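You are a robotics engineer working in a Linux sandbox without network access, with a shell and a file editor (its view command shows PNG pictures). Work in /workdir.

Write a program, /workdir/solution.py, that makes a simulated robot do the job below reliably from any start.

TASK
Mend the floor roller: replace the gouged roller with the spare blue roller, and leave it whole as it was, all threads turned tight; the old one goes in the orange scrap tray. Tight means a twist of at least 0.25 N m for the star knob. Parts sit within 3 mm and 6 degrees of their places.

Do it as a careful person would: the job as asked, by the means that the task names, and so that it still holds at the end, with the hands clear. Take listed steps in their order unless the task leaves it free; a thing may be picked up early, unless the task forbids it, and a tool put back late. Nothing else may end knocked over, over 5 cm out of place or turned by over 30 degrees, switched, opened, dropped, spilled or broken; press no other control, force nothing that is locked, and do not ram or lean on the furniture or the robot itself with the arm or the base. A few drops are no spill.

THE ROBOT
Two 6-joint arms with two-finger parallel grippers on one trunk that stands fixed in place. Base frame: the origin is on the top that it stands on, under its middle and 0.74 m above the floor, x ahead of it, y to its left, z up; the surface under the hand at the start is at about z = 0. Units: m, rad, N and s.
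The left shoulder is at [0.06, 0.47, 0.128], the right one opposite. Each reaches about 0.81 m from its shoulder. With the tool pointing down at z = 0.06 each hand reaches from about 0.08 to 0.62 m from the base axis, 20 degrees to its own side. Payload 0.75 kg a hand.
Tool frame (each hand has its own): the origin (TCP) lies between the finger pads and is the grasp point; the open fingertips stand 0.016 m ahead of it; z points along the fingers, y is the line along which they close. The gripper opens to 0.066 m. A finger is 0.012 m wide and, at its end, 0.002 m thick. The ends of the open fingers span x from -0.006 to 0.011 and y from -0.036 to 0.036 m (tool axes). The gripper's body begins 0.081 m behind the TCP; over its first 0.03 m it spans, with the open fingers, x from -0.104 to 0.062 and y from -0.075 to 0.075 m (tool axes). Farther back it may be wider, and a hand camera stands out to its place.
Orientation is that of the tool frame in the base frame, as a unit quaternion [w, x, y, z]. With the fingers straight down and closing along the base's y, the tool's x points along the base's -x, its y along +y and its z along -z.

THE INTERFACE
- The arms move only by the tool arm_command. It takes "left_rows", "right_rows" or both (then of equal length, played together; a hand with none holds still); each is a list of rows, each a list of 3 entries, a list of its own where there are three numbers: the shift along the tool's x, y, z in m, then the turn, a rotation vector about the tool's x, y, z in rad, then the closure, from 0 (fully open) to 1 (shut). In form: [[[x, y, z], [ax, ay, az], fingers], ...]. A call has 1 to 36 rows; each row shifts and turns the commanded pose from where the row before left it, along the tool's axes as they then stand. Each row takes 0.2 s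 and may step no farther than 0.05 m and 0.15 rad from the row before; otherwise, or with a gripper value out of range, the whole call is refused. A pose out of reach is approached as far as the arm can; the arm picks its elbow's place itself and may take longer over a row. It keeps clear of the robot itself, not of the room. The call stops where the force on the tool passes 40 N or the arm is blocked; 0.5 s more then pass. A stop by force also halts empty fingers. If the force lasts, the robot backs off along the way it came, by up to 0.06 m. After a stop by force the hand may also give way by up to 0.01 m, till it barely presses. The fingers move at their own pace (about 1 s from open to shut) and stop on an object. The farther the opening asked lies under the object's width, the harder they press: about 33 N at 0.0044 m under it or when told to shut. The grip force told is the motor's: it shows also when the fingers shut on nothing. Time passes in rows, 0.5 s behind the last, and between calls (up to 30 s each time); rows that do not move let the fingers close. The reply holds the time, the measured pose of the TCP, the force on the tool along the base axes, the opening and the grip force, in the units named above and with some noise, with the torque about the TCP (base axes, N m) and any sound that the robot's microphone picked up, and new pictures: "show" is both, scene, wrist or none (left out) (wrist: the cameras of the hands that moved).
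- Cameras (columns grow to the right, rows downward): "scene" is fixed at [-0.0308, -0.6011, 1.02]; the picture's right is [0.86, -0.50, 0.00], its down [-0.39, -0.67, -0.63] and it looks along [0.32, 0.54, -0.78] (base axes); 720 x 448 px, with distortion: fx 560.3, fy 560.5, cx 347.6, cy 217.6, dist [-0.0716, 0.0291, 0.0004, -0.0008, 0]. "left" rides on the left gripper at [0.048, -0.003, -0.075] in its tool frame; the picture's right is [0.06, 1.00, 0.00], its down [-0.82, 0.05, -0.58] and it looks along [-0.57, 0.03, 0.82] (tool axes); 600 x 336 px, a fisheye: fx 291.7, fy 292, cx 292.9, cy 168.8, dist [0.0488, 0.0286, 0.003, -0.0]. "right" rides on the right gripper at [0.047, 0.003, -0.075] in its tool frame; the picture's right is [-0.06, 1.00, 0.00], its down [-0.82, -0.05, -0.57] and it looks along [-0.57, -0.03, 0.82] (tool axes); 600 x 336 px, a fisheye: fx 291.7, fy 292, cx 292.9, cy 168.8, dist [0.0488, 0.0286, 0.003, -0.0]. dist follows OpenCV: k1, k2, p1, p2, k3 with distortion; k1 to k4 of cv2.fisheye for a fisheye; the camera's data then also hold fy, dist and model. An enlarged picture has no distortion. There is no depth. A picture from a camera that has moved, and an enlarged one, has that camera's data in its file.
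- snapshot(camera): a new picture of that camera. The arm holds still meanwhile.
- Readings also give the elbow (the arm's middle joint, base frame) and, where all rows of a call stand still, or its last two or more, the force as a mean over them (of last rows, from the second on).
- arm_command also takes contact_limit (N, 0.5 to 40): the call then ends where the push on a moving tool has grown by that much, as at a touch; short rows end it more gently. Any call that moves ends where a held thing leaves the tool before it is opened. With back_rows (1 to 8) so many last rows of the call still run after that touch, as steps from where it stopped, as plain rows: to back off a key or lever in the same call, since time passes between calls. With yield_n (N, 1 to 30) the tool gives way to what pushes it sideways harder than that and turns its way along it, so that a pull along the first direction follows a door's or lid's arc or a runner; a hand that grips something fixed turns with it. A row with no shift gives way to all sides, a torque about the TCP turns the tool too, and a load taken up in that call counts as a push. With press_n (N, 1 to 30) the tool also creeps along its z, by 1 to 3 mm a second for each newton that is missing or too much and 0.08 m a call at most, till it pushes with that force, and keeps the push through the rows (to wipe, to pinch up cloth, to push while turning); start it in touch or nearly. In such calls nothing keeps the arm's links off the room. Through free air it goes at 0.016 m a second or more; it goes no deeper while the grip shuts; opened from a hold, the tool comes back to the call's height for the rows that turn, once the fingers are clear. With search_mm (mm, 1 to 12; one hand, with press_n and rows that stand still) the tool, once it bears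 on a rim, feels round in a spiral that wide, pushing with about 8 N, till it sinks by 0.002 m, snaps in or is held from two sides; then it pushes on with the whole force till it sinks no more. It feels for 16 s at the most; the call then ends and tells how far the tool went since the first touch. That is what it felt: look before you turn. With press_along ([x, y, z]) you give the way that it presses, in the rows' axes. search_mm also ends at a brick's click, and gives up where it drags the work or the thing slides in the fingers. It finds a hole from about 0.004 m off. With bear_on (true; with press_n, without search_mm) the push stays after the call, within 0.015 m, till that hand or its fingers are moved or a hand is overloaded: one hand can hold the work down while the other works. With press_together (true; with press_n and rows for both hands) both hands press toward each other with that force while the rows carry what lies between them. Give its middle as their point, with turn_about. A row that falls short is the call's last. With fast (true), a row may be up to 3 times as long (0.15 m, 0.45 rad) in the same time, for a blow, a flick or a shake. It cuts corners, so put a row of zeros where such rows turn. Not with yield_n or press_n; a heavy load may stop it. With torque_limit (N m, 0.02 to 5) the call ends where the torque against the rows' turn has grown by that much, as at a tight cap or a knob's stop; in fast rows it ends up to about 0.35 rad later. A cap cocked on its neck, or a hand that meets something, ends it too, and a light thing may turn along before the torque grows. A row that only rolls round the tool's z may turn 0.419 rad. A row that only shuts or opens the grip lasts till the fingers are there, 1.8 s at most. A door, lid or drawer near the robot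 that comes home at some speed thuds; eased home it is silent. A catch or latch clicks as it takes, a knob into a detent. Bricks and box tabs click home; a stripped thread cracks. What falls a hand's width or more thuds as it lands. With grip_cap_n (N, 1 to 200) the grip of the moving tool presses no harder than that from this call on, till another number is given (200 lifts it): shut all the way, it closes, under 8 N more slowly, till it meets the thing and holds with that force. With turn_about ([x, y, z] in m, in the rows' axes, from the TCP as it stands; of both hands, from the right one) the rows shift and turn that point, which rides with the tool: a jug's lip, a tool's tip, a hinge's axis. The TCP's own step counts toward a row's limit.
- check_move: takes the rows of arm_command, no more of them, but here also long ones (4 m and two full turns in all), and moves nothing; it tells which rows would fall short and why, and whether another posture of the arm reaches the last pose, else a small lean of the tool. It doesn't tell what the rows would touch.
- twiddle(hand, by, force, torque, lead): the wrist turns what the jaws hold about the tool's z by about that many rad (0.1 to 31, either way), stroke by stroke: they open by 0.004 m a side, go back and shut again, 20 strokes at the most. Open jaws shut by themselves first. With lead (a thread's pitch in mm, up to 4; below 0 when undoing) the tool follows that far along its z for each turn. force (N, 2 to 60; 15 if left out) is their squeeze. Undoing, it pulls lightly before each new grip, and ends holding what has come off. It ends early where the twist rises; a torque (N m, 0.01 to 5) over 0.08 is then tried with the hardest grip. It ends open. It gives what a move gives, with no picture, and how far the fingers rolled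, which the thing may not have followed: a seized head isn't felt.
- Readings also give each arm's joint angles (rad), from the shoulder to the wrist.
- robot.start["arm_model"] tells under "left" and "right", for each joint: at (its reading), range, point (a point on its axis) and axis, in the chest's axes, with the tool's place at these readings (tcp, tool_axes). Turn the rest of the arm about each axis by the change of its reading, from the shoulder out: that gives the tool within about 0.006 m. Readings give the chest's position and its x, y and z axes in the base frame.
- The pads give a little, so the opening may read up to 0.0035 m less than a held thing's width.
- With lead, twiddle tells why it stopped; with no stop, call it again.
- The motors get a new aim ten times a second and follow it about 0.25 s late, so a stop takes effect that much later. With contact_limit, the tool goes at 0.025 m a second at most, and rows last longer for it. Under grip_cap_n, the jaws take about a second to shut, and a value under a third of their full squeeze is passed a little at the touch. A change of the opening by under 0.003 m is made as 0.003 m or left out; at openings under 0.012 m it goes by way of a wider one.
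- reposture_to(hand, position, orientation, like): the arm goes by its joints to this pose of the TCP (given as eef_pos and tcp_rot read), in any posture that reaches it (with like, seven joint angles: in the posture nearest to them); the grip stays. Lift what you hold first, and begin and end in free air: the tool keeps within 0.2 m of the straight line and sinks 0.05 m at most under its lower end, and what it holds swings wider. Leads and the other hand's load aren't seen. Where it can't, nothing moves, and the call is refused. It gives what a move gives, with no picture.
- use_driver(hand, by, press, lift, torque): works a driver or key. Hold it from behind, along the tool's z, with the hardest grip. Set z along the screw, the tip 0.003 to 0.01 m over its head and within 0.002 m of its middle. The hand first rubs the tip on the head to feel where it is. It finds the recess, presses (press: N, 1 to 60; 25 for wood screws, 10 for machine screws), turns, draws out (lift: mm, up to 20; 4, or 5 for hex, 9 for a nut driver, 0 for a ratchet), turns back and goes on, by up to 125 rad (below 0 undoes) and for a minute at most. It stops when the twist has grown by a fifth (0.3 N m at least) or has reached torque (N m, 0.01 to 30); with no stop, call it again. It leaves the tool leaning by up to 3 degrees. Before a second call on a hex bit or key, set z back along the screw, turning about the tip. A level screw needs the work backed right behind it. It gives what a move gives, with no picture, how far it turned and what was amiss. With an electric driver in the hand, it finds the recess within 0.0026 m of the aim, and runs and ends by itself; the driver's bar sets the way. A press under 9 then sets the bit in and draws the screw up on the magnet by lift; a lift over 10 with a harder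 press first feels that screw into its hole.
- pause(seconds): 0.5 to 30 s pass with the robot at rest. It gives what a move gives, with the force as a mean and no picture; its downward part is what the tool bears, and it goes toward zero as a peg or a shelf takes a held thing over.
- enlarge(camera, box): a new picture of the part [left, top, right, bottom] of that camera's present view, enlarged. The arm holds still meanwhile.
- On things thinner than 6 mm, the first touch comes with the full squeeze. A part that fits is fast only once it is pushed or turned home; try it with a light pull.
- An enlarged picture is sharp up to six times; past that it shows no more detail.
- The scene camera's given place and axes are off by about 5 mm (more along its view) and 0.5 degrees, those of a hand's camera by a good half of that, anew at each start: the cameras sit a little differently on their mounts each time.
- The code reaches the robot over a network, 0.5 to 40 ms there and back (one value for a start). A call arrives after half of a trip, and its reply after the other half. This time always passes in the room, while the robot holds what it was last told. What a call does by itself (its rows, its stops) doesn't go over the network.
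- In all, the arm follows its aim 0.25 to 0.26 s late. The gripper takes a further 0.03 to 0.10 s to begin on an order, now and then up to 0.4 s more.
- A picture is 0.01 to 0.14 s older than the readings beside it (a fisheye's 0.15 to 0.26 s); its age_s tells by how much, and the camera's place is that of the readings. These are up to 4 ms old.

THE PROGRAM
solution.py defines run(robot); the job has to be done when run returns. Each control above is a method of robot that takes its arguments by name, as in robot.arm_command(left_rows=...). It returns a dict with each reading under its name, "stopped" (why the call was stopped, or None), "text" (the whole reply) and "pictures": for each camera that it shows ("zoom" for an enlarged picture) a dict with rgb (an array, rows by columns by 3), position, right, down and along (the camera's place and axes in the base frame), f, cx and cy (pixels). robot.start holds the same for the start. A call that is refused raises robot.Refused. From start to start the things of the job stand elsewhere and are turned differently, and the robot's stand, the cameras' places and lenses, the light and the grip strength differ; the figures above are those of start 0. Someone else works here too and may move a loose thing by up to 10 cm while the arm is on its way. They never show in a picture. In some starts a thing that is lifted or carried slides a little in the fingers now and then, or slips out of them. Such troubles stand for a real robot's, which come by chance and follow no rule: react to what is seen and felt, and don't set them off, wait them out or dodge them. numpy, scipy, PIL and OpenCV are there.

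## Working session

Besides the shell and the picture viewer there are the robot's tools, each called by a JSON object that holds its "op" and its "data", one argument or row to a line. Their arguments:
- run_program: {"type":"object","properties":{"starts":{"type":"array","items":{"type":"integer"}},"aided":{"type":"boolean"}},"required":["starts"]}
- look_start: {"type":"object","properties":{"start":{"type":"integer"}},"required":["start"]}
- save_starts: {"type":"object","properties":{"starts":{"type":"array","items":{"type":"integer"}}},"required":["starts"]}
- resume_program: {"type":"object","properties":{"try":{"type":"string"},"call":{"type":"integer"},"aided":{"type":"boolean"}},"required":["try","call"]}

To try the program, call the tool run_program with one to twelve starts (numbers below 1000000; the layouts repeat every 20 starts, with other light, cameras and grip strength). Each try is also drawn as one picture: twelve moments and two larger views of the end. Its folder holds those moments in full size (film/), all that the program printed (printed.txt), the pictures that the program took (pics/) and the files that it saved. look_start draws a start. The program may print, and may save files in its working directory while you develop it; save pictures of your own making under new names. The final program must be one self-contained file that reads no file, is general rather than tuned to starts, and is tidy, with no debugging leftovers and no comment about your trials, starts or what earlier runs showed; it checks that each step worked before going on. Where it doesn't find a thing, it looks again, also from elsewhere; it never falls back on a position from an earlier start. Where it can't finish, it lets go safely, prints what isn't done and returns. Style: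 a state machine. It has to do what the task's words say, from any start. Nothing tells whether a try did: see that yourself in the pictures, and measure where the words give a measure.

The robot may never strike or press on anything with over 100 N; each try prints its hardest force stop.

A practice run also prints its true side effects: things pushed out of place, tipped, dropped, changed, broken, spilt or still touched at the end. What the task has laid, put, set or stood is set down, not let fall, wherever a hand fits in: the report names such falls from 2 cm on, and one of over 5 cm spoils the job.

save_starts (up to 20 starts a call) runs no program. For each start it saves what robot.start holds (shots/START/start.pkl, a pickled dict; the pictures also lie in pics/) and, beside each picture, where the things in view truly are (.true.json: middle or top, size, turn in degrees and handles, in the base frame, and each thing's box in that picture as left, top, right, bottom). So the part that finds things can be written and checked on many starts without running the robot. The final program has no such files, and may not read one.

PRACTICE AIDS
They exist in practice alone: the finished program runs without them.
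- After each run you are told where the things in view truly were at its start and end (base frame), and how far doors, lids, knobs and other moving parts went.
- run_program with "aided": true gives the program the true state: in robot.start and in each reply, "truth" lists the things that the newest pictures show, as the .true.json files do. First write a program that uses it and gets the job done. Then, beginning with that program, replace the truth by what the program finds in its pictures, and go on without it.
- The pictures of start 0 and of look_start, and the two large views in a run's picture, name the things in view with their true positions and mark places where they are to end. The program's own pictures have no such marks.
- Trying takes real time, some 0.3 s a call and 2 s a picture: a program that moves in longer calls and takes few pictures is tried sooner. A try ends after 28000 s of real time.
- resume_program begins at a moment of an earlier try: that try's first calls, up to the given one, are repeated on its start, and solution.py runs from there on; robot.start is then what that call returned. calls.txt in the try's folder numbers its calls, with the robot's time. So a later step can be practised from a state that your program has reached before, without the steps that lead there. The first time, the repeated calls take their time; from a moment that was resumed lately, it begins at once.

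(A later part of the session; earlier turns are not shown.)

```bash
cd /workdir && sed -n 810,1160p solution.py
```

```text
MIDDLE = (np.abs(GRID[..., 0] - 0.2) < 0.25) & (np.abs(GRID[..., 1]) < 0.35)


def cell_of(points):
    index = np.round((np.asarray(points)[..., :2] - GRID[0, 0]) / CELL).astype(int)
    return tuple(np.moveaxis(np.clip(index, 0, np.array(GRID.shape[:2]) - 1), -1, 0))


def footprint(outline, frame, margin=0.0, cells=GRID):
    """The cells under an outline: a rounded rectangle, given as least x, greatest x, half width and radius."""
    x, y = np.moveaxis((cells - frame[:2, 3]) @ spin(UP * yaw_of(frame))[:2, :2], -1, 0)
    low, high, half, radius = outline
    return np.hypot(x - np.clip(x, low, high), y - np.clip(y, -half, half)) <= radius + margin + 1e-6


def stamp(outline, yaw=0.0, margin=0.0):
    return footprint(outline, placed(0, 0, 0, yaw), margin, np.moveaxis(np.mgrid[-22:23, -22:23], 0, -1) * CELL)


def mean_under(layer, kernel):
    return cv2.filter2D(layer.astype(np.float32), -1, (kernel / kernel.sum()).astype(np.float32),
                        borderType=cv2.BORDER_CONSTANT)


def peaks(score, floor, apart):
    """Places of the highest scores above a floor, the best first."""
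    score = score.copy()
    while score.max() > floor:
        place = GRID[np.unravel_index(score.argmax(), score.shape)]
        yield place
        score[np.linalg.norm(GRID - place, axis=-1) < apart] = floor


class Overview:
    """A picture whose pixels are sorted by material, by how they differ from the cells `plain` of the table.

    `camera` is a function that gives the camera's pose; `covers` lists (shape, frame in the camera's axes, margin)
    for what rides with the camera."""

    def __init__(self, view, camera, plain, covers=()):
        self.view, self.camera = view, camera
        pixels = np.stack(np.meshgrid(*(np.arange(0, n, 4) for n in view.size)), axis=-1)
        far = view.rays(pixels).reshape(-1, 3) * 0.3
        clear = np.ones(len(far), bool)
        for shape, frame, margin in covers:
            back = inverse(frame)
            for solid in shape:
                clear &= ~solid.hides(back[:3, 3], carry(back, far), margin)
        self.clear = cv2.resize(clear.reshape(pixels.shape[:2]).astype(np.uint8), tuple(view.size.tolist()))
        where, seen = self.pixels(0.0)
        table = np.median(view.log[where][seen & plain], axis=0) if (seen & plain).any() else 0.0
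        red, green, blue = np.moveaxis(view.log - table, -1, 0)
        self.masks = {'bare': (np.abs(red - blue) < 0.2) & (np.abs(red - green) < 0.1) & (green > -0.6) & (green < 0.3),
                      'blue': (blue - red > 0.75) & (blue - green > 0.35),
                      'orange': (red - blue > 0.4) & (red - green > 0.15),
                      'grey': np.abs(blue - red - 0.6) < 0.4}

    def pixels(self, points):
        """The pixels of points, or of the grid's cells at a height, and which of them are in sight."""
        if np.isscalar(points):
            points = np.concatenate([GRID, np.full(GRID.shape[:2] + (1,), points)], axis=-1)
        local = carry(inverse(self.camera()), points)
        u, v = np.moveaxis(np.round(self.view.project(local)).astype(int), -1, 0)
        where = np.clip(v, 0, self.view.size[1] - 1), np.clip(u, 0, self.view.size[0] - 1)
        return where, (where[0] == v) & (where[1] == u) & (local[..., 2] > 0.02) & (self.clear[where] > 0)

    def shows(self, material, points):
        """Which of the points, or of the grid's cells at a height, lie in line with the material."""
        where, seen = self.pixels(points)
        return self.masks[material][where] & seen

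    def blocked(self, obstacles, height):
        """The cells of the grid that, at this height, lie behind an obstacle."""
        eye = self.camera()[:3, 3]
        slope = (eye[:2] - GRID) / (eye[2] - height)
        return np.any([obstacles.away[..., level][cell_of(GRID + slope * (z - height))] < 0.012
                       for level, z in enumerate(obstacles.LEVELS) if max(height + 0.005, 0.025) < z < eye[2]], axis=0)


def bare_table(views, height=0.0):
    return np.any([view.shows('bare', height) for view in views], axis=0)


def stack_likeness(view):
    """From -1 to 1, how much each cell looks like the foot of the column of rollers."""
    rollers = [sum(view.shows('blue', z) * 1.0 - view.shows('bare', z) for z in heights) / 3
               for heights in ((0.025, 0.05, 0.075), (0.16, 0.185, 0.21))]
    return np.min([mean_under(roller, stamp((0, 0, 0, 0.02))) for roller in rollers], axis=0)


def find_stacks(views):
    """Likely places of the column of rollers, by views whose aim may be off by some centimetres."""
    scores = [stack_likeness(view) for view in views]
    slack = stamp((0, 0, 0, 0.03)).astype(np.uint8)
    return list(peaks(sum(cv2.dilate(score, slack) + 0.2 * score for score in scores), 0.3, 0.07))[:3]


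def find_tray(views, least=0.35):
    """The tray's frame; None unless at `least` that share of it shows."""
    orange = np.clip(sum(view.shows('orange', 0.02) * 1.0 - view.shows('bare', 0.02) for view in views), -1, 1)
    best = least, None
    for yaw in np.arange(0, 180, 7.5) * DEG:
        score = mean_under(orange, stamp(TRAY, yaw))
        if score.max() > best[0]:
            best = score.max(), placed(*GRID[score > score.max() - 0.02].mean(axis=0), 0, yaw)
    return best[1]


def find_loose(views, kind, obstacles, free):
    """Likely places, on the `free` cells, of the middle of a loose part; the likeliest first."""
    height, score = kind.height * 0.55, 0
    inner, around = stamp((0, 0, 0, min(kind.radius, 0.03))), stamp((0, 0, 0, 0.07)) & ~stamp((0, 0, 0, 0.055))
    for view in views:
        in_sight = view.pixels(height)[1] & ~view.blocked(obstacles, height)
        shown = view.shows(kind.material, height) & in_sight
        outside = mean_under(shown, around) / (mean_under(in_sight, around) + 0.01)
        score += np.maximum(mean_under(shown, inner) - 2 * outside, 0)
        free = free & (mean_under(view.shows('bare', height), stamp((0, 0, 0, 0.025))) < 0.97)
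    return list(itertools.islice(peaks(score * free, 0.15, 0.05), 4))


def relief(views):
    """How high each cell may be built up: to the first height at which some view sees the bare table past it."""
    heights, closed = np.zeros(GRID.shape[:2]), np.ones(GRID.shape[:2], bool)
    for z in np.arange(0, 0.26, 0.03):
        closed &= ~bare_table(views, z)
        heights[closed] = z + 0.03
    return cv2.morphologyEx(heights, cv2.MORPH_OPEN, np.ones((3, 3), np.uint8))


# ---------------------------------------------------------------- the loose parts

def grasp_pose(heading, tilt, tool_point, part_point):
    """The tool's pose in a part's frame, with a point of the tool on a point of the part."""
    return pose(part_point, tool_axes(heading * DEG, tilt * DEG)) @ pose(-np.asarray(tool_point, float))


def turns(count):
    return [placed(0, 0, 0, 2 * math.pi * k / count) for k in range(count)]


@dataclasses.dataclass(eq=False)
class Kind:
    """A sort of part as it lies and is taken one way; its frame is level, on what bears it."""
    shape: list
    height: float
    outline: tuple        # seen from above, as `footprint` takes it
    width: float          # between the fingers
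    opening: float        # of the fingers on their way to it
    standoff: float       # the hand's height over its grasp while it looks at it
    grasps: list          # poses of the tool to take it by
    turns: list           # frames, in its own, that give the same body
    leeway: float = 0.0   # how far the hand's heading may be from the handle's while the part is on the axle
    rims: tuple = ()      # heights at which it may catch on its way down the axle
    peek: float = 0.0     # how far past the axle it is held for a look at that, which it would hide
    tipped: float = 0.0   # the angle by which it has fallen over
    then: 'Kind' = None   # how one that has fallen over is put down next
    penalty: float = 0.0  # what it costs to take it this way

    @property
    def middle(self):
        return np.array([(self.outline[0] + self.outline[1]) / 2, 0, self.height / 2])

    @property
    def radius(self):
        return math.hypot((self.outline[1] - self.outline[0]) / 2 + self.outline[3], self.outline[2])

    @property
    def material(self):
        return 'blue' if self.shape is ROLLER else 'grey'

    def corners(self):
        return np.vstack([solid.corners for solid in self.shape])

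    def lie(self):
        """The pose of the shape in the frame."""
        turned = pose(rotation=spin((0, self.tipped * DEG, 0)))
        x, _, z = carry(turned, self.corners).T
        return shifted(turned, (-(x.min() + x.max()) / 2, 0, -z.min())) if self.tipped else turned

    @property
    def righted(self):
        """The kind as which it is put down, with that kind's frame in this one's."""
        then = self.then or self
        return then, self.lie @ inverse(then.lie)


def fallen(then, tipped, count, pinch, depth):
    """A part that has fallen over. The hand takes it leaning one way, and sets it down leaning the other way."""
    kind = dataclasses.replace(then, tipped=tipped, then=then, turns=turns(count), standoff=0.06,
                               opening=min(then.width + 0.016, OPEN), rims=())
    x, y, z = carry(kind.lie, kind.corners).max(axis=0)
    kind.outline, kind.height = (-x, x, y, 0), z
    half = (tipped - then.tipped) / 2
    kind.grasps = [grasp_pose(heading, tilt - 8, (0.0035, 0, depth), carry(kind.lie, (0, 0, pinch)))
                   for heading, tilt in ((0, -half), (180, half))]
    return kind


KNOB_GRASP = grasp_pose(180, -22, (0, 0, 0), (0, 0, 0.0228))
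ROLLERS = Kind(ROLLER, 0.058, (0, 0, 0, 0.025), 0.05, OPEN, 0.07,
               [grasp_pose(0, 50, (0.003, 0, 0.008), (0, 0, 0.045))], turns(36), 31 * DEG, (STUD_TOP, POST_TOP))
SPACERS = Kind(SPACER, 0.008, (0, 0, 0, 0.019), 0.038, 0.046, 0.045,
               [grasp_pose(180, -20, (0.0055, 0, 0.016), (0, 0, 0.0023))], turns(36), 21 * DEG, (STUD_TOP, POST_TOP))
PLATES = Kind(PLATE, 0.008, (-0.016, 0.058, 0.016, 0), 0.032, 0.046, 0.055,
              [grasp_pose(0, 30, (-0.0011, 0, 0.016), (0.02, 0, 0.0015))],
              [np.eye(4), placed(PIN_X, 0, 0, math.pi)], 5 * DEG, (STUD_TOP, PIN_TOP), 0.05)
PLATES_FROM_ABOVE = dataclasses.replace(PLATES, then=PLATES, penalty=6.0, grasps=[
    grasp_pose(0, tilt, (x, 0, 0.016), (0.02, 0, 0.0015)) for tilt, x in ((-30, 0.0086), (-10, 0.0086), (10, -0.0011))])
KNOBS = Kind(KNOB, 0.028, (0, 0, 0, 0.02), 0.038, 0.05, 0.045, [KNOB_GRASP], turns(36), math.pi, (THREAD_TOP,))
KNOBS_ON_EDGE = fallen(KNOBS, 90, 1, 0.021, 0.01)
LYING_ROLLERS = fallen(ROLLERS, 90, 2, 0.043, 0.008)
ROLLERS_BY_ENDS = dataclasses.replace(LYING_ROLLERS, width=0.058, then=None, penalty=6.0, grasps=[
    grasp_pose(90, tilt, (0.003, 0, 0.006), (0, 0, 0.034)) for tilt in (-30, -10, 10, 30)])
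KINDS = [ROLLERS, LYING_ROLLERS, ROLLERS_BY_ENDS, SPACERS, PLATES, PLATES_FROM_ABOVE,
         KNOBS, fallen(KNOBS, 54, 1, 0.021, 0.01), KNOBS_ON_EDGE, fallen(KNOBS_ON_EDGE, 180, 12, 0.019, 0.013)]


@dataclasses.dataclass(eq=False)
class Part:
    name: str
    kind: Kind
    seat: float                 # the height of its underside on the axle
    where: str = 'axle'         # or 'table', 'tray', 'hand', 'unknown'
    frame: np.ndarray = None    # on the axle in the jig's axes, else in the base frame
    doubt: float = 0.012        # how far it may be from that frame
    handler: Arm = None         # the arm that put it there

    @property
    def kinds(self):
        """The ways it can lie, the upright one first."""
        return [kind for kind in KINDS if kind.shape is self.kind.shape]


# ---------------------------------------------------------------- keeping clear

def hand_balls(width):
    """Balls (x, y, z, radius) in the tool's axes that fill out the hand."""
    finger = [(0.004, 0.003, 0.008, 0.008), (0.001, 0.008, -0.012, 0.015), (0, 0.016, -0.04, 0.024),
              (0, 0.02, -0.065, 0.03)]
    balls = [(x, side * (width / 2 + y), z, radius) for x, y, z, radius in finger for side in (1, -1)]
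    balls += [(0, y, -0.1, 0.03) for y in (-0.055, 0, 0.055)]
    return np.array(balls + [(0.048, 0, -0.082, 0.022), (-0.085, 0, -0.1, 0.028), (0, 0, -0.135, 0.045)])


def load_balls(kind, hold):
    """The same for a part held at `hold` in the tool's axes."""
    low, high, half, radius = kind.outline
    size = max(half, radius)
    points = [(x, 0, z) for x in (low + half, high - half) for z in (min(size, kind.height) / 2, kind.height / 2)]
    return np.column_stack([carry(hold, points), np.full(len(points), size * 1.1)])


def arm_balls(arm, q, balls):
    """The hand's balls and those of the forearm in the base frame."""
    tool, points, _ = arm.chain.frames(q + arm.offsets)
    forearm = [np.append(points[3] + (points[2] - points[3]) * s, 0.042) for s in (0, 0.2, 0.4)]
    return np.vstack([np.column_stack([carry(tool, balls[:, :3]), balls[:, 3]]), forearm])


class Obstacles:
    """Distances to what stands on the table, from a map of heights."""

    LEVELS = np.arange(0.01, 0.4, 0.01)

    def __init__(self, heights):
        self.away = CELL * np.stack([cv2.distanceTransform((heights < z - 0.005).astype(np.uint8), cv2.DIST_L2, 5)
                                     for z in self.LEVELS], axis=-1)

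    def gaps(self, balls):
        above = np.maximum(balls[..., 2:3] - self.LEVELS, 0)
        return np.hypot(self.away[cell_of(balls)], above).min(axis=-1) - balls[..., 3]


def strain(arm, poses, balls, obstacles):
    """How awkward it is for an arm to work through these tool poses; infinite where it cannot."""
    worst = 0.0
    for tool in poses:
        q = arm.posture(tool)
        room = -1 if q is None else arm.chain.room(q)
        if room < 0.05 or (gaps := obstacles.gaps(arm_balls(arm, q, balls))).min() < -0.002:
            return math.inf
        crowding = np.linalg.norm(np.maximum(0.035 - gaps, 0), 6) / 0.017
        worst = max(worst, (max(0.35 - room, 0) / 0.2) ** 2 + crowding ** 3 + 0.1 * q[3] ** 2)
    return worst


def sweep(a, b, bow=np.zeros((2, 6))):
    """Postures from a to b, with all joints turning evenly but for a bow, given as the sizes of two sine waves."""
    count = max(1, math.ceil(np.max((np.abs(b - a) + [2, 4] @ np.abs(bow)) / [0.07, 0.07, 0.08, 0.12, 0.12, 0.12])))
    share = np.linspace(0, 1, count + 1)[:, None]
    return list(a + (b - a) * share + np.sin(share * [math.pi, 2 * math.pi]) @ bow)


def climb(arm, tool, height, pace=0.025):
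    """Postures from a pose straight up to a height, as far as they are in reach."""
    out = []
    for step in [tool] + line(tool, shifted(tool, UP * max(height - tool[2, 3], 0)), pace):
        q = arm.posture(step)
        if q is None or arm.chain.room(q) < (0.08 if out else 0.02):
            break
        if not out or np.abs(q - out[-1]).max() > 1e-4:
            out.append(q)
    return out


def route(arm, target, balls, obstacles):
    """Postures that lead straight up, over or round whatever is in the way, and straight down to the target."""
    def gaps_along(postures):
        clouds = np.array([arm_balls(arm, q, balls) for q in postures])
        return np.minimum(obstacles.gaps(clouds), clouds[..., 2] - clouds[..., 3])

    def crowding(postures):
        rooms = [arm.chain.room(q) for q in postures]
        if min(rooms) < min(0.08, rooms[0], rooms[-1]):
            return math.inf
        return np.linalg.norm(np.maximum(0.025 - gaps_along(postures).min(axis=0), 0))

    best = math.inf, None, None
    for height in np.arange(0.0, 0.43, 0.03):
        up, down = climb(arm, arm.tool, height) or [arm.q], climb(arm, target, height)
        if not down:
            raise Setback('a pose is out of the %s arm\'s reach' % arm.name)
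        cost = crowding(sweep(up[-1], down[-1]))
        if cost < best[0] - 0.002 or best[1] is None:
            best = cost, up, down
        if cost <= 0.002:
            break
    (cost, up, down), bow, chance = best, np.zeros((2, 6)), np.random.default_rng(0)
    least = crowding([up[-1], down[-1]])
    for size in np.geomspace(0.4, 0.05, 300):
        if cost < least + 0.008:
            break
        trial = bow + chance.normal(size=(2, 6)) * (chance.random((2, 6)) < 0.4) * size * [[1], [0.4]]
        trial_cost = crowding(sweep(up[-1], down[-1], trial)) + 0.003 * np.linalg.norm(trial)
        if trial_cost < cost:
            cost, bow = trial_cost, trial
    across = sweep(up[-1], down[-1], bow)
    gaps = gaps_along(across)
    if np.any(gaps < np.minimum(gaps[[0, -1]].min(axis=0), 0) - 0.005):
        raise Setback('the %s arm has no clear way' % arm.name)
    return up[1:] + across[len(up) == 1:] + down[::-1] * (len(down) > 1)


# ---------------------------------------------------------------- what is known of the workplace

# Outlines and heights, in the jig's frame, of its board, the axle with its rollers, the post and the handle.
JIG_BLOCKS = [((-0.045, 0.2, 0.05, 0), BOARD_TOP), ((0, 0, 0, 0.025), 0.23), ((0.03, 0.06, 0.02, 0), 0.225),
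              ((0.035, 0.315, 0.03, 0), 0.135)]
```

```bash
cd /workdir && sed -n 1160,1460p solution.py
```

```text
              ((0.035, 0.315, 0.03, 0), 0.135)]
MAST_BLOCKS = [((0, 0, 0, 0.05), 0.09), ((-0.03, -0.005, 0, 0.025), 0.17), ((-0.1, -0.035, 0, 0.025), 0.39)]
TRAY_WALLS = [((0.07, 0.075, 0.06, 0), 0), ((0.07, 0.075, 0.06, 0), 180), ((0.055, 0.06, 0.075, 0), 90),
              ((0.055, 0.06, 0.075, 0), 270)]
ARM_BASE = (-0.1, 0.0, 0, 0.09), 0.15
JIG_EXTENT = np.vstack([block((-0.045, 0.2), (-0.05, 0.05), (0,)),
                        block((-0.025, 0.058), (-0.025, 0.025), (STUD_TOP,))])
FOUND = 0.4    # the least share of an outline that lies on edges where the thing is truly there


class Workplace:
    """The arms, the parts and the table, with the looks that keep the knowledge of them up to date."""

    def __init__(self, robot):
        self.robot = robot
        self.arms = [Arm(robot, 'left'), Arm(robot, 'right')]
        self.calibration = Calibration(self.arms)
        self.knob = Part('star knob', KNOBS, 0.219)
        self.plate = Part('side plate', PLATES, POST_TOP)
        self.roller = Part('outer roller', ROLLERS, 0.152)
        self.spacer = Part('spacer', SPACERS, 0.144)
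        self.gouged = Part('gouged roller', ROLLERS, 0.086)
        self.spare = Part('spare roller', ROLLERS, 0.086, 'unknown')
        self.parts = [self.knob, self.plate, self.roller, self.spacer, self.gouged, self.spare]
        for part in self.parts:
            part.frame = placed(0, 0, part.seat)
        self.tray = None
        self.jig_found = False
        self.foreign = np.full(GRID.shape[:2], 0.27)
        self.bare = np.zeros(GRID.shape[:2], bool)

    @property
    def jig(self):
        return self.calibration.jig

    def other(self, arm):
        return self.arms[arm is self.arms[0]]

    def absolute(self, where, frame):
        """Frames on the axle are kept in the jig's axes, all others in the base frame."""
        return self.jig @ frame if where == 'axle' else frame

    def spot(self, part):
        return self.absolute(part.where, part.frame)

    def blocks(self, without=()):
        """Outline, frame and height of each known thing on the table."""
        out = [(outline, np.eye(4), top) for outline, top in MAST_BLOCKS]
        out += [(ARM_BASE[0], pose(arm.chain.shoulder), ARM_BASE[1]) for arm in self.arms]
        if self.jig_found and 'axle' not in without:
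            out += [(outline, self.jig, top) for outline, top in JIG_BLOCKS]
            out += [(KNOBS.outline, self.jig, self.knob.frame[2, 3] + KNOBS.height)] * (self.knob.where == 'axle')
        if self.tray is not None:
            out.append((TRAY, self.tray, 0.006))
            out += [(outline, self.tray @ placed(0, 0, 0, yaw * DEG), TRAY_RIM) for outline, yaw in TRAY_WALLS]
        return out + [(part.kind.outline, part.frame, part.kind.height + 0.004) for part in self.parts
                      if part.where in ('table', 'tray') and part not in without]

    def taken(self, margin):
        return np.any([footprint(outline, frame, margin) for outline, frame, _ in self.blocks()], axis=0)

    def ground(self, place):
        """What bears a thing at a place, and at what height."""
        if footprint(TRAY, self.tray, 0.0, place):
            return 'tray', TRAY_FLOOR
        return 'table', BOARD_TOP * footprint(JIG_BLOCKS[0][0], self.jig, 0.0, place)

    def obstacles(self, without=(), foreign=True):
        heights = self.foreign * foreign
        for outline, frame, top in self.blocks(without):
            heights = np.maximum(heights, footprint(outline, frame, CELL / 2) * top)
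        return Obstacles(heights)

    def vacant(self):
        """The cells on which a lost part could lie."""
        return ~np.any([footprint(outline, frame, 0.008) for outline, frame, _ in self.blocks(['axle', *self.parts])
                        if frame is not self.tray], axis=0)

    def neighbours(self, place, margin):
        """The loose parts that are thought to be at a place or within a margin of it."""
        return [part for part in self.parts
                if part.where in ('table', 'tray') and footprint(part.kind.outline, part.frame, margin, place)]

    def chart(self, views):
        """Notes where the table is bare, and the heights of what is none of the known things."""
        self.bare |= bare_table(views)
        self.foreign = np.minimum(self.foreign, relief(views)) * ~self.taken(0.03)

    # ------------------------------------------------------------ pictures

    def covers(self, arm, load=True):
        """What rides with a hand's camera and may hide things from it."""
        back = inverse(arm.mount)
        out = [(finger_shape(arm.opening), back, 1 * MM)]
        if arm.load and load:
            out.append((arm.load.kind.shape, back @ arm.hold @ arm.load.kind.lie, 1.5 * MM))
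        return out

    def overview(self, arm=None):
        """A wide picture from a hand, or else from the scene camera."""
        name = arm.name if arm else 'scene'
        view = View(self.robot.snapshot(camera=name)['pictures'][name])
        plain = MIDDLE & self.bare if self.bare.any() else MIDDLE
        if not arm:
            return Overview(view, lambda: view.told, plain)
        q = arm.q.copy()
        return Overview(view, lambda: arm.chain.forward(q + arm.errors[:6]) @ arm.mount, plain,
                        [(shape, frame, 4 * MM) for shape, frame, _ in self.covers(arm)])

    def close_up(self, arm, points, margin=25):
        pixels = arm.lens.project(carry(inverse(arm.camera), points))
        low = np.clip(pixels.min(axis=0) - margin, 0, arm.lens.size - 60)
        high = np.clip(pixels.max(axis=0) + margin, low + 60, arm.lens.size)
        return View(self.robot.enlarge(camera=arm.name, box=[int(v) for v in (*low, *high)])['pictures']['zoom'])

    def assembly(self, without=None):
        """The roller's frame with the parts that are on its axle."""
        return FRAME + [solid for part in self.parts if part.where == 'axle' and part is not without
                        for solid in moved(part.kind.shape, part.frame, part is not self.knob)]

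    # ------------------------------------------------------------ looks

    def sight_fingers(self, arm):
        """Finds where the camera sits on its hand."""
        shape = finger_shape(arm.opening)
        tips = np.vstack([shape[0].corners[:4], shape[2].corners[:4], [-0.015, 0, -0.02]])
        view = self.close_up(arm, carry(arm.tool, tips))
        frame, covariance = self.calibration.expect(lambda: inverse(arm.mount))
        fit = locate(view, shape, frame, 2 * covariance + spread(0.3 * MM, 0.05 * DEG))
        if fit.score > FOUND:
            self.calibration.update(arm, lambda: inverse(arm.mount), fit, spread(0.2 * MM, 0.1 * DEG))
        return fit.score > FOUND

    def tray_in_place(self, arm):
        tray = find_tray([self.overview(arm)], 0.15)
        return tray is not None and np.linalg.norm(tray[:2, 3] - self.tray[:2, 3]) < 0.025

    def stands_in_tray(self, arm, part):
        view, round_it = self.overview(arm), carry(part.frame, ring(part.kind.radius + 0.01, 0))
        return view.shows('orange', round_it).sum() > view.shows('bare', round_it).sum()

    def fit_jig(self, arm, view, without=None):
        """Seeks the jig where it is expected, and then leaning about its top, which a fit may match alone."""
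        shape, covers = self.assembly(without), self.covers(arm)
        frame, covariance = self.calibration.expect(lambda: inverse(arm.camera) @ self.jig)
        fit = locate(view, shape, frame, 2 * covariance + spread(1 * MM, 0.2 * DEG), covers)
        if fit.score < 0.7:
            other = locate(view, shape, fit.frame, spread(3 * MM, 3 * DEG, (0, 0, 0.2)), covers)
            return other if other.score > fit.score + 0.04 else fit
        return fit

    def adopt_jig(self, arm, fit):
        self.calibration.update(arm, lambda: inverse(arm.camera) @ self.jig, fit,
                                spread(0.15 * MM, 0.05 * DEG, (0, 0, 0.2)))

    def sight_jig(self, arm, without=None):
        """Renews the arm's calibration by the jig, and tells whether that shows."""
        self.calibration.age(arm)
        fit = self.fit_jig(arm, self.close_up(arm, carry(self.jig, JIG_EXTENT), 12), without)
        if fit.score > FOUND:
            self.adopt_jig(arm, fit)
        return fit.score > FOUND

    def discover_jig(self, arm, place):
        """Looks for the jig near a place, whichever way its handle points."""
        self.calibration.place[:2] = place
        view, best = self.close_up(arm, carry(placed(*place), block((-0.2, 0.2), (-0.2, 0.2), (0,)))), (Fit(None), 0.0)
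        for yaw in sorted(np.arange(-175, 180, 25) * DEG, key=abs):
            self.calibration.place[3] = yaw
            best = max(best, (self.fit_jig(arm, view), yaw), key=lambda pair: pair[0].score)
            if best[0].score > 0.55:
                break
        self.jig_found = best[0].score > 0.45
        if self.jig_found:
            self.calibration.place[3] = best[1]
            self.adopt_jig(arm, best[0])

    def picture_of(self, arm, kind, frame, doubt):
        return self.close_up(arm, np.vstack([shift + carry(frame @ kind.lie, kind.corners)
                                             for shift in block((-2, 2), (-2, 2), (0,)) * doubt]))

    def fit_part(self, arm, view, part, kind, frame, covariance):
        """The score and the frame of the best fit of a part that is expected to lie as `kind`, near `frame`."""
        back, own = inverse(arm.camera), adjoint(inverse(kind.lie))
        others = self.covers(arm, part is not arm.load) + [(self.assembly(part), back @ self.jig, -0.3 * MM)]
        rolls, slack = ((0, -20, 20), 7 * DEG) if part is self.knob else ((0,), 1e-4)
        prior, covariance = back @ frame @ kind.lie, own @ covariance @ own.T + spread(0, (0, 0, slack))
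        fit = max((locate(view, kind.shape, prior @ placed(0, 0, 0, roll * DEG), covariance, others)
                   for roll in rolls), key=SCORE)
        unroll = placed(0, 0, 0, -yaw_of(inverse(prior) @ fit.frame) * (kind.shape is not PLATE))
        return fit.score, arm.camera @ fit.frame @ unroll @ inverse(kind.lie)

    def fit_resting(self, arm, view, part, kind, frame, doubt):
        """The same for a part that rests on the table or in the tray."""
        yaw = min(3 * DEG + 15 * doubt, 12 * DEG) * (kind.shape is PLATE or kind.tipped > 0)
        lean = 2 * DEG if kind.tipped else 0.7 * DEG
        covariance = spread([doubt, doubt, 0.5 * MM + 0.3 * doubt], [lean, lean, yaw])
        score, found = self.fit_part(arm, view, part, kind, frame, covariance)
        return score, placed(*found[:3, 3], yaw_of(found))

    def sight_resting(self, arm, part):
        """Renews the frame of a part on the table or in the tray, and tells whether it is there."""
        view = self.picture_of(arm, part.kind, part.frame, part.doubt)
        score, frame = self.fit_resting(arm, view, part, part.kind, part.frame, part.doubt)
        if score > FOUND:
            part.frame, part.doubt = frame, 0.002
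        return score > FOUND

    def coloured_like(self, wide, part, kind, frame):
        """Tells whether a wide picture shows the part's material inside its outline."""
        inner = (carry(frame @ kind.lie, kind.corners) + carry(frame, kind.middle)) / 2
        return wide.shows(kind.material, inner).mean() > (0.3 if part is self.gouged else 0.6)

    def marked_like(self, arm, view, part, frame):
        """Tells whether a roller's side is as marked, or as clean, as that of this part."""
        side = np.vstack([ring(0.025, z) for z in np.linspace(0.01, 0.05, 9)])
        frame = inverse(arm.camera) @ frame
        side = side[np.sum(unit(inverse(frame)[:3, 3] - side) * unit(side * [1, 1, 0]), axis=1) > 0.2]
        if len(side) < 30:
            return True
        red, _, blue = view.sample(view.project(carry(frame, side))).T
        clean = np.mean(blue - red > 0.2)
        return clean < 0.93 if part is self.gouged else clean > 0.75

    def sight_stray(self, arm, part, place):
        """Tells whether a lost part is near a place, lying any way, and notes how."""
        vacant, upright, wide = self.vacant(), part.kinds[0], self.overview(arm)
        near = np.linalg.norm(GRID - place, axis=-1) < 0.04
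        places = find_loose([wide], upright, self.obstacles(foreign=False), vacant & near)
        if not places:
            return False
        middle = placed(*places[0], self.ground(places[0])[1])
        view = self.picture_of(arm, upright, middle, 0.018)

        def rate(kind, frame, doubt):
            score, frame = self.fit_resting(arm, view, part, kind, frame, doubt)
            centre = carry(frame, kind.middle)[:2]
            score *= vacant[cell_of(centre)] and self.coloured_like(wide, part, kind, frame)
            score -= sum(1 if (other.kind.shape, other.kind.tipped) == (kind.shape, kind.tipped) else 0.25
                         for other in self.neighbours(centre, 0.008))
            return score - ((frame[2, 3] - self.ground(centre)[1]) / 0.025) ** 2, frame, kind

        fits = []
        for kind in (kind for kind in part.kinds if not kind.penalty):
            count = 1 if len(kind.turns) > 2 else 12
            fits += [rate(kind, middle @ turn @ pose(-kind.middle * [1, 1, 0]), 0.01)
                     for turn in turns(count)[:math.ceil(count / len(kind.turns))]]
        fits = [rate(kind, frame, 0.003) for _, frame, kind in sorted(fits, key=FIRST)[-4:]]
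        score, frame, kind = max(fits, key=FIRST)
        if score < FOUND or kind.shape is ROLLER and not self.marked_like(arm, view, part, frame @ kind.lie):
            return False
        centre = carry(frame, kind.middle)[:2]
        for pushed in self.neighbours(centre, 0.015):
            pushed.doubt = 0.02
            if not self.sight_resting(arm, pushed) or pushed in self.neighbours(centre, 0.015):
                pushed.where = 'unknown'
        part.where, part.kind, part.frame, part.doubt = self.ground(frame[:2, 3])[0], kind, frame, 0.006
        self.chart([wide])
        return True

    def fit_on_axle(self, arm, part, frame, lean=DEG):
        """The score and the frame, in the jig's axes, of the best fit of a part that is on the axle near `frame`."""
        frame, shift = self.jig @ frame, 1 * MM + 0.012 * (lean - DEG)
        covariance = spread([shift, shift, shift + MM * (part is self.knob)],
                            [lean, lean, lean * (part is self.plate) + 1e-4])
        view = self.picture_of(arm, part.kind, frame, shift * 2)
        score, found = self.fit_part(arm, view, part, part.kind, frame, covariance)
        return score, inverse(self.jig) @ found

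    def sight_seated(self, arm, part):
        """The place in the jig's axes of a part on the axle, or None."""
        score, found = self.fit_on_axle(arm, part, part.frame)
        return found[:3, 3] if score > FOUND else None

    def sight_caught(self, arm, part):
        """Tells whether a lost part is on the axle, down on its seat or caught askew higher up, and notes how."""
        part.kind, yaw = part.kinds[0], yaw_of(part.frame) * (part.where == 'axle')
        wide, fits = self.overview(arm), []
        for height in (part.seat,) + part.kind.rims:
            frame = placed(0, 0, height, yaw)
            score, found = self.fit_on_axle(arm, part, frame, DEG if height == part.seat else 12 * DEG)
            if (score > FOUND and np.linalg.norm(found[:2, 3]) < 0.012
                    and self.coloured_like(wide, part, part.kind, self.jig @ found)):
                fits.append((score + 0.1, frame) if height == part.seat and part is not self.knob else (score, found))
        if fits:
            part.where, part.frame = 'axle', max(fits, key=FIRST)[1]
        return bool(fits)

    def sight_load(self, arm):
        """Renews how the part in the hand lies between the fingers, and tells whether it shows there."""
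        kind, frame = arm.load.kind, arm.tool @ arm.hold
        pinch = carry(inverse(arm.hold), (0, 0, 0.012))
        covariance = spread([3 * MM, 0.7 * MM, 3 * MM], [0.7 * DEG, 4 * DEG, DEG * (kind is PLATES)], pinch)
        score, found = self.fit_part(arm, self.picture_of(arm, kind, frame, 3 * MM), arm.load, kind, frame, covariance)
        if score > FOUND:
            arm.hold = inverse(arm.tool) @ found
        return score > FOUND


# ---------------------------------------------------------------- the job
```

```bash
cd /workdir && sed -n 1460,1790p solution.py
```

```text
SWING = 60 * DEG              # of the hand to either side, as it turns the knob
RISE = 1.25 * MM / 3          # of the knob in one such stroke
CLEAR = STUD_TOP + 0.012      # a part's underside when it is clear of the axle
SNUG, TIGHT = 0.3, 0.55       # twists (N m, with the joints' friction) at which the knob is seated, and is left
GOALS = {'table': 'aside', 'tray': 'in the scrap tray', 'axle': 'on the axle'}
TRIES = 6                     # setbacks allowed for each move of a part
STEPS = 250                   # states allowed in all; the job itself takes about 95

# Places of the tool, with heading and tilt, for the left arm; the right arm's are their mirror images.
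REST = (0.3, 0.47, 0.36, 180, -10)
LOOKOUTS = [(0.22, 0.32, 0.37, -15, 45), (0.17, 0.17, 0.37, -10, 45)]
MORE_LOOKOUTS = [(0.33, 0.2, 0.37, -25, 45), (0.12, 0.24, 0.37, -20, 30)]


def station(arm, x, y, z, heading, tilt):
    side = arm.chain.side
    return pose((x, side * y, z), tool_axes(side * heading * DEG, tilt * DEG))


class Job:
    """A state machine: each state is a method that does one step, checks it, and gives the next state."""

    def __init__(self, robot):
        self.robot = robot
        self.site = site = Workplace(robot)
        self.moves = [(site.knob, 'table'), (site.plate, 'table'), (site.roller, 'table'), (site.spacer, 'table'),
                      (site.gouged, 'tray'), (site.spare, 'axle'), (site.spacer, 'axle'), (site.roller, 'axle'),
                      (site.plate, 'axle'), (site.knob, 'axle')]
        self.arm = site.arms[1]
        self.grip = self.target = None    # the tool's pose in the part's frame, and the frame that the part is to get
        self.failed = []                  # tool poses at which taking the part has not worked
        self.surveyed = self.relay = self.given_up = False
        self.setbacks, self.steps = 0, STEPS

    @property
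    def part(self):
        return self.moves[0][0]

    @property
    def goal(self):
        return self.moves[0][1]

    def run(self, state):
        while state:
            self.steps -= 1
            if self.steps < 0 or self.setbacks > TRIES:
                state = self.give_up
            try:
                state = state()
            except (Setback, self.robot.Refused) as trouble:
                print('Setback in %s: %s' % (state.__name__, trouble))
                self.setbacks += 1
                state = self.recover if self.moves else self.give_up

    # ------------------------------------------------------------ getting about

    def travel(self, target, rest=2):
        arm = self.arm
        balls = hand_balls(arm.opening)
        if arm.load:
            balls = np.vstack([balls, load_balls(arm.load.kind, arm.hold)])
        arm.get_in_step()
        arm.follow(route(arm, target, balls, self.site.obstacles()), rest)

    def retire(self):
        self.travel(station(self.arm, *REST), 0)

    def use(self, arm):
        """One arm works at a time; the other waits over its own base."""
        if arm is not self.arm:
            self.retire()
            self.arm = arm

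    def look_round(self, lookouts):
        views = []
        for lookout in lookouts:
            self.travel(station(self.arm, *lookout))
            views.append(self.site.overview(self.arm))
        return views

    def look_down_on(self, place, height, slant=False):
        """Brings the hand's camera over a place, or at a slant to it, and tells whether that is in reach."""
        arm, obstacles, best = self.arm, self.site.obstacles(), (30.0, None)
        for heading, (back, tilt) in itertools.product(np.arange(0, 360, 20) * DEG, ((0.05, 40), (0.11, 50))):
            tool = placed(*place, 0, heading) @ pose((-back, 0, height), tool_axes(0, tilt * DEG))
            cost = strain(arm, [tool], hand_balls(OPEN), obstacles)
            if cost < best[0]:
                cost += (30 * (0.11 - back) if slant else 5 * back) + 0.3 * np.linalg.norm(arm.posture(tool) - arm.q)
                best = min(best, (cost, tool), key=FIRST)
        if best[1] is not None:
            self.travel(best[1])
        return best[1] is not None

    def held_height(self):
        return (inverse(self.site.jig) @ self.arm.tool @ self.arm.hold)[2, 3]

    def holding(self, kind):
        return abs(self.arm.opening - kind.width + 0.001) < 0.004 and self.arm.squeeze > 10

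    # ------------------------------------------------------------ states: finding things

    def begin(self):
        for arm in self.site.arms:
            arm.reposture(arm.posture(station(arm, *REST)))
        return self.survey

    def survey(self):
        """Looks over the table from both hands, and finds the jig, the tray and the spare."""
        site = self.site
        views = [site.overview()]
        for arm in site.arms if self.setbacks % 2 else site.arms[::-1]:
            self.use(arm)
            views += self.look_round(LOOKOUTS + MORE_LOOKOUTS * (self.setbacks > 0))
            if not site.sight_fingers(arm):
                raise Setback('the fingers do not show in the %s camera' % arm.name)
            for place in [site.jig[:2, 3]] if site.jig_found else find_stacks(views):
                if not self.look_down_on(place, 0.34):
                    continue
                if not site.jig_found:
                    site.discover_jig(arm, place)
                if site.jig_found and site.sight_jig(arm) and site.sight_jig(arm):
                    break
            else:
                raise Setback('the floor roller does not show')
        site.tray = find_tray(views)
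        if site.tray is None:
            raise Setback('the scrap tray does not show')
        spares = find_loose(views, ROLLERS, site.obstacles(foreign=False), MIDDLE & ~site.taken(0.015))
        if not spares:
            raise Setback('the spare roller does not show')
        site.spare.where, site.spare.frame = 'table', placed(*spares[0])
        site.chart(views)
        self.surveyed, self.setbacks = True, 0
        return self.plan

    def search(self):
        """Looks for a part that is not where it was: first round its last place, then all over the table."""
        site, part = self.site, self.part
        last = site.spot(part)[:2, 3]
        part.where, part.kind, part.frame = 'unknown', part.kinds[0], placed(*last)
        views, untried = [], site.vacant()
        for arm, lookouts in ((self.arm, None), (self.arm, LOOKOUTS), (site.other(self.arm), LOOKOUTS)):
            self.use(arm)
            if lookouts:
                views += self.look_round(lookouts + MORE_LOOKOUTS)
            else:
                self.look_down_on(last, 0.32)
                views += [site.overview(arm), site.overview()]
            if self.goal == 'tray' and find_tray(views) is not None:
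                site.tray = find_tray(views)
            site.chart(views)
            for place in find_loose(views, part.kind, site.obstacles(foreign=False), untried):
                if self.look_down_on(place, 0.18, True) or self.look_down_on(place, 0.3):
                    if site.sight_stray(arm, part, place):
                        return self.go_on
                    untried &= np.linalg.norm(GRID - place, axis=-1) > 0.025
        raise Setback('the %s does not show' % part.name)

    # ------------------------------------------------------------ states: planning

    def easiest(self, arm, kind, grip, where, frames, obstacles, near):
        """Of frames that the part may have, the one at which the arm handles it best: its cost, it, and the posture.
        Postures close to `near` are liked, as they make the carrying short."""
        best = math.inf, None, None
        steps = [np.eye(4), placed(0, 0, kind.standoff)]
        if where == 'axle':
            swings = (-SWING, SWING) if kind is KNOBS else (0,)
            steps += [placed(0, 0, CLEAR - frames[0][2, 3], yaw) for yaw in swings]
            leeway = max(kind.leeway, min(abs(yaw_of(frame)) for frame in frames))
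            frames = [frame for frame in frames if abs(yaw_of(frame)) <= leeway]
        for frame in frames:
            poses = [self.site.absolute(where, frame) @ step @ grip for step in steps]
            cost = strain(arm, poses, hand_balls(kind.opening), obstacles)
            if cost < best[0]:
                q = arm.posture(poses[0])
                cost += 0.03 * np.mean([arm.posture(tool)[5] ** 2 for tool in poses])
                cost += 0 if near is None else 0.06 * np.sum((q - near) ** 2)
                cost += 4 * sum(np.all(np.abs(difference(poses[0], tool)) < [0.02] * 3 + [0.3] * 3)
                                for tool in self.failed)
                best = min(best, (cost, frame, q), key=FIRST)
        return best

    def easiest_take(self, arm, kind, grip, near=None):
        part = self.part
        obstacles = self.site.obstacles([part, part.where])
        frames = [part.frame @ turn for turn in kind.turns]
        as_it_was = self.easiest(arm, kind, grip, part.where, frames[:1], obstacles, near)
        if part is self.site.plate and as_it_was[0] < 20:
            return as_it_was
        return self.easiest(arm, kind, grip, part.where, frames, obstacles, near)

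    def easiest_put(self, arm, kind, grip, near):
        site, part = self.site, self.part
        obstacles = site.obstacles([part, self.goal])
        if self.goal != 'table':
            middle = placed(0, 0, part.seat) if self.goal == 'axle' else shifted(site.tray, UP * TRAY_FLOOR)
            return self.easiest(arm, kind, grip, self.goal, [middle @ turn for turn in turns(36)], obstacles, near)
        margin = obstacles.away[..., 0] - kind.radius
        free = MIDDLE & (GRID[..., 0] > 0.03) & (margin > 0.03) & (mean_under(site.bare, stamp((0, 0, 0, 0.05))) > 0.97)
        free &= np.linalg.norm(GRID - arm.chain.shoulder[:2], axis=-1) > 0.25
        costs = np.linalg.norm(GRID - site.jig[:2, 3], axis=-1) / 0.25 + (np.maximum(0.08 - margin, 0) / 0.04) ** 2
        costs += np.maximum(0.05 - arm.chain.side * (GRID[..., 1] - site.jig[1, 3]), 0) / 0.1
        if site.spare.where == 'table' and part is not site.spare:
            costs += (np.maximum(0.17 - np.linalg.norm(GRID - site.spare.frame[:2, 3], axis=-1), 0) / 0.06) ** 2
        best = math.inf, None, None
        for place in itertools.islice(peaks(-costs - 100 * ~free, -50, 0.025), 60):
            if costs[cell_of(place)] < best[0]:
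                frames = [placed(*place) @ turn @ pose(-kind.middle * [1, 1, 0]) for turn in turns(12)]
                if self.relay:
                    frames = [frame for frame in frames if any(
                        self.easiest(site.other(arm), kind, grasp, 'table', [frame @ turn for turn in kind.turns],
                                     obstacles, None)[0] < 5 for grasp in kind.grasps)]
                cost, frame, q = self.easiest(arm, kind, grip, 'table', frames, obstacles, near)
                best = min(best, (cost + costs[cell_of(place)], frame, q), key=FIRST)
        return best

    def retarget(self):
        """Chooses anew how the part in the hand is put down, and gives the cost of that."""
        cost, self.target, _ = self.easiest_put(self.arm, self.part.kind, inverse(self.arm.hold), self.arm.q)
        return cost

    def set_aside_first(self, relay=False):
        """Puts in a move of the part to the table; with `relay`, to where the other arm can take it."""
        self.moves.insert(0, (self.part, 'table'))
        self.relay = relay

    def easiest_move(self):
        """The arm, the way to take the part, its frame, the grip and the target; or None."""
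        part, best = self.part, (math.inf, None)
        ways = [(kind, grip) for kind in part.kinds if kind.tipped == part.kind.tipped for grip in kind.grasps]
        for arm, (kind, grip) in itertools.product(self.site.arms, ways):
            take, _, near = self.easiest_take(arm, kind, grip)
            if take + kind.penalty < best[0]:
                then, righting = kind.righted
                put, target, near = self.easiest_put(arm, then, inverse(righting) @ grip, near)
                take, frame, _ = self.easiest_take(arm, kind, grip, near)
                cost = take + put + kind.penalty + 0.7 * (arm is not self.arm)
                best = min(best, (cost, (arm, kind, frame, grip, target)), key=FIRST)
        return best[1]

    def plan(self):
        """Chooses the arm for the next move, and how it takes the part and puts it down."""
        part, self.relay = self.part, False
        if part.kind.tipped and self.goal == 'axle':
            self.set_aside_first()
        move = self.easiest_move()
        if move is None and self.goal != 'table':
            self.set_aside_first(relay=True)
            move = self.easiest_move()
            self.moves = self.moves[move is None:]
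        if move is None:
            raise Setback('no arm can move the %s' % part.name)
        arm, part.kind, part.frame, self.grip, self.target = move
        if part.handler is not arm:
            part.doubt = max(part.doubt, 0.008)
        self.use(arm)
        return self.find

    # ------------------------------------------------------------ states: taking a part

    def find(self):
        """Looks at the part from just above, till it is where the hand expects it."""
        site, arm, part = self.site, self.arm, self.part
        arm.width = part.kind.opening
        for _ in range(3):
            self.travel(shifted(site.spot(part), UP * part.kind.standoff) @ self.grip)
            before = inverse(arm.tool) @ site.spot(part)
            if part.where == 'axle':
                if not site.sight_jig(arm):
                    raise Setback('the floor roller does not show')
                if part is site.knob:
                    self.sight_knob()
            elif not site.sight_resting(arm, part):
                return self.search
            shift = np.linalg.norm(difference(before, inverse(arm.tool) @ site.spot(part))[:3])
            if shift < 0.005:
                return self.grasp
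            if shift > 0.02:
                return self.plan
        raise Setback('the %s does not stay in one place' % part.name)

    def sight_knob(self):
        knob = self.site.knob
        found = self.site.sight_seated(self.arm, knob)
        if found is None:
            raise Setback('the knob does not show on its stud')
        knob.frame = placed(0, 0, found[2], yaw_of(knob.frame))

    def grasp(self):
        site, arm, part = self.site, self.arm, self.part
        tool = site.spot(part) @ self.grip
        self.failed.append(tool)
        arm.move(shifted(tool, UP * 0.008), 0.012)
        arm.settle(shifted(tool, UP * 0.008), 1.5 * MM, tries=2)
        arm.move(tool, 0.004, free=False)
        if np.linalg.norm(arm.tool[:3, 3] - tool[:3, 3]) > 0.004:
            raise Setback('the fingers do not get round the %s' % part.name)
        arm.grip(0.0)
        if not self.holding(part.kind):
            raise Setback('the fingers have not caught the %s' % part.name)
        self.failed.clear()
        if part is site.knob and part.where == 'axle':
            return self.screw if self.goal == 'axle' else self.unscrew
        self.take_up(site.spot(part))
        return self.lift

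    def take_up(self, frame):
        """Notes that the part is in the hand, which has drawn it to the middle between the fingers."""
        arm, part = self.arm, self.part
        part.kind, righting = part.kind.righted
        arm.load, arm.hold = part, inverse(arm.tool) @ frame @ righting
        arm.hold[1, 3] -= carry(arm.hold, part.kind.middle)[1]
        part.where, part.frame = 'hand', frame

    def over_axle(self):
        return np.linalg.norm((inverse(self.site.jig) @ self.arm.tool @ self.arm.hold)[:2, 3]) < 0.015

    def lift(self):
        arm = self.arm
        rise = max(CLEAR + 0.003 - self.held_height(), 0.005) if self.over_axle() else 0.03
        arm.follow(climb(arm, arm.tool, arm.tool[2, 3] + rise, 0.012))
        if not self.holding(self.part.kind) or self.over_axle() and self.held_height() < STUD_TOP + 0.004:
            raise Setback('the %s has not come up' % self.part.name)
        return self.check_tray if self.goal == 'tray' else self.bring

    # ------------------------------------------------------------ states: putting a part

    def tool_for(self, height, shift=(0, 0, 0), yaw=0.0):
        """The tool's pose with the held part over its target, its underside at a height."""
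        frame = self.target @ placed(0, 0, height - self.target[2, 3], yaw)
```

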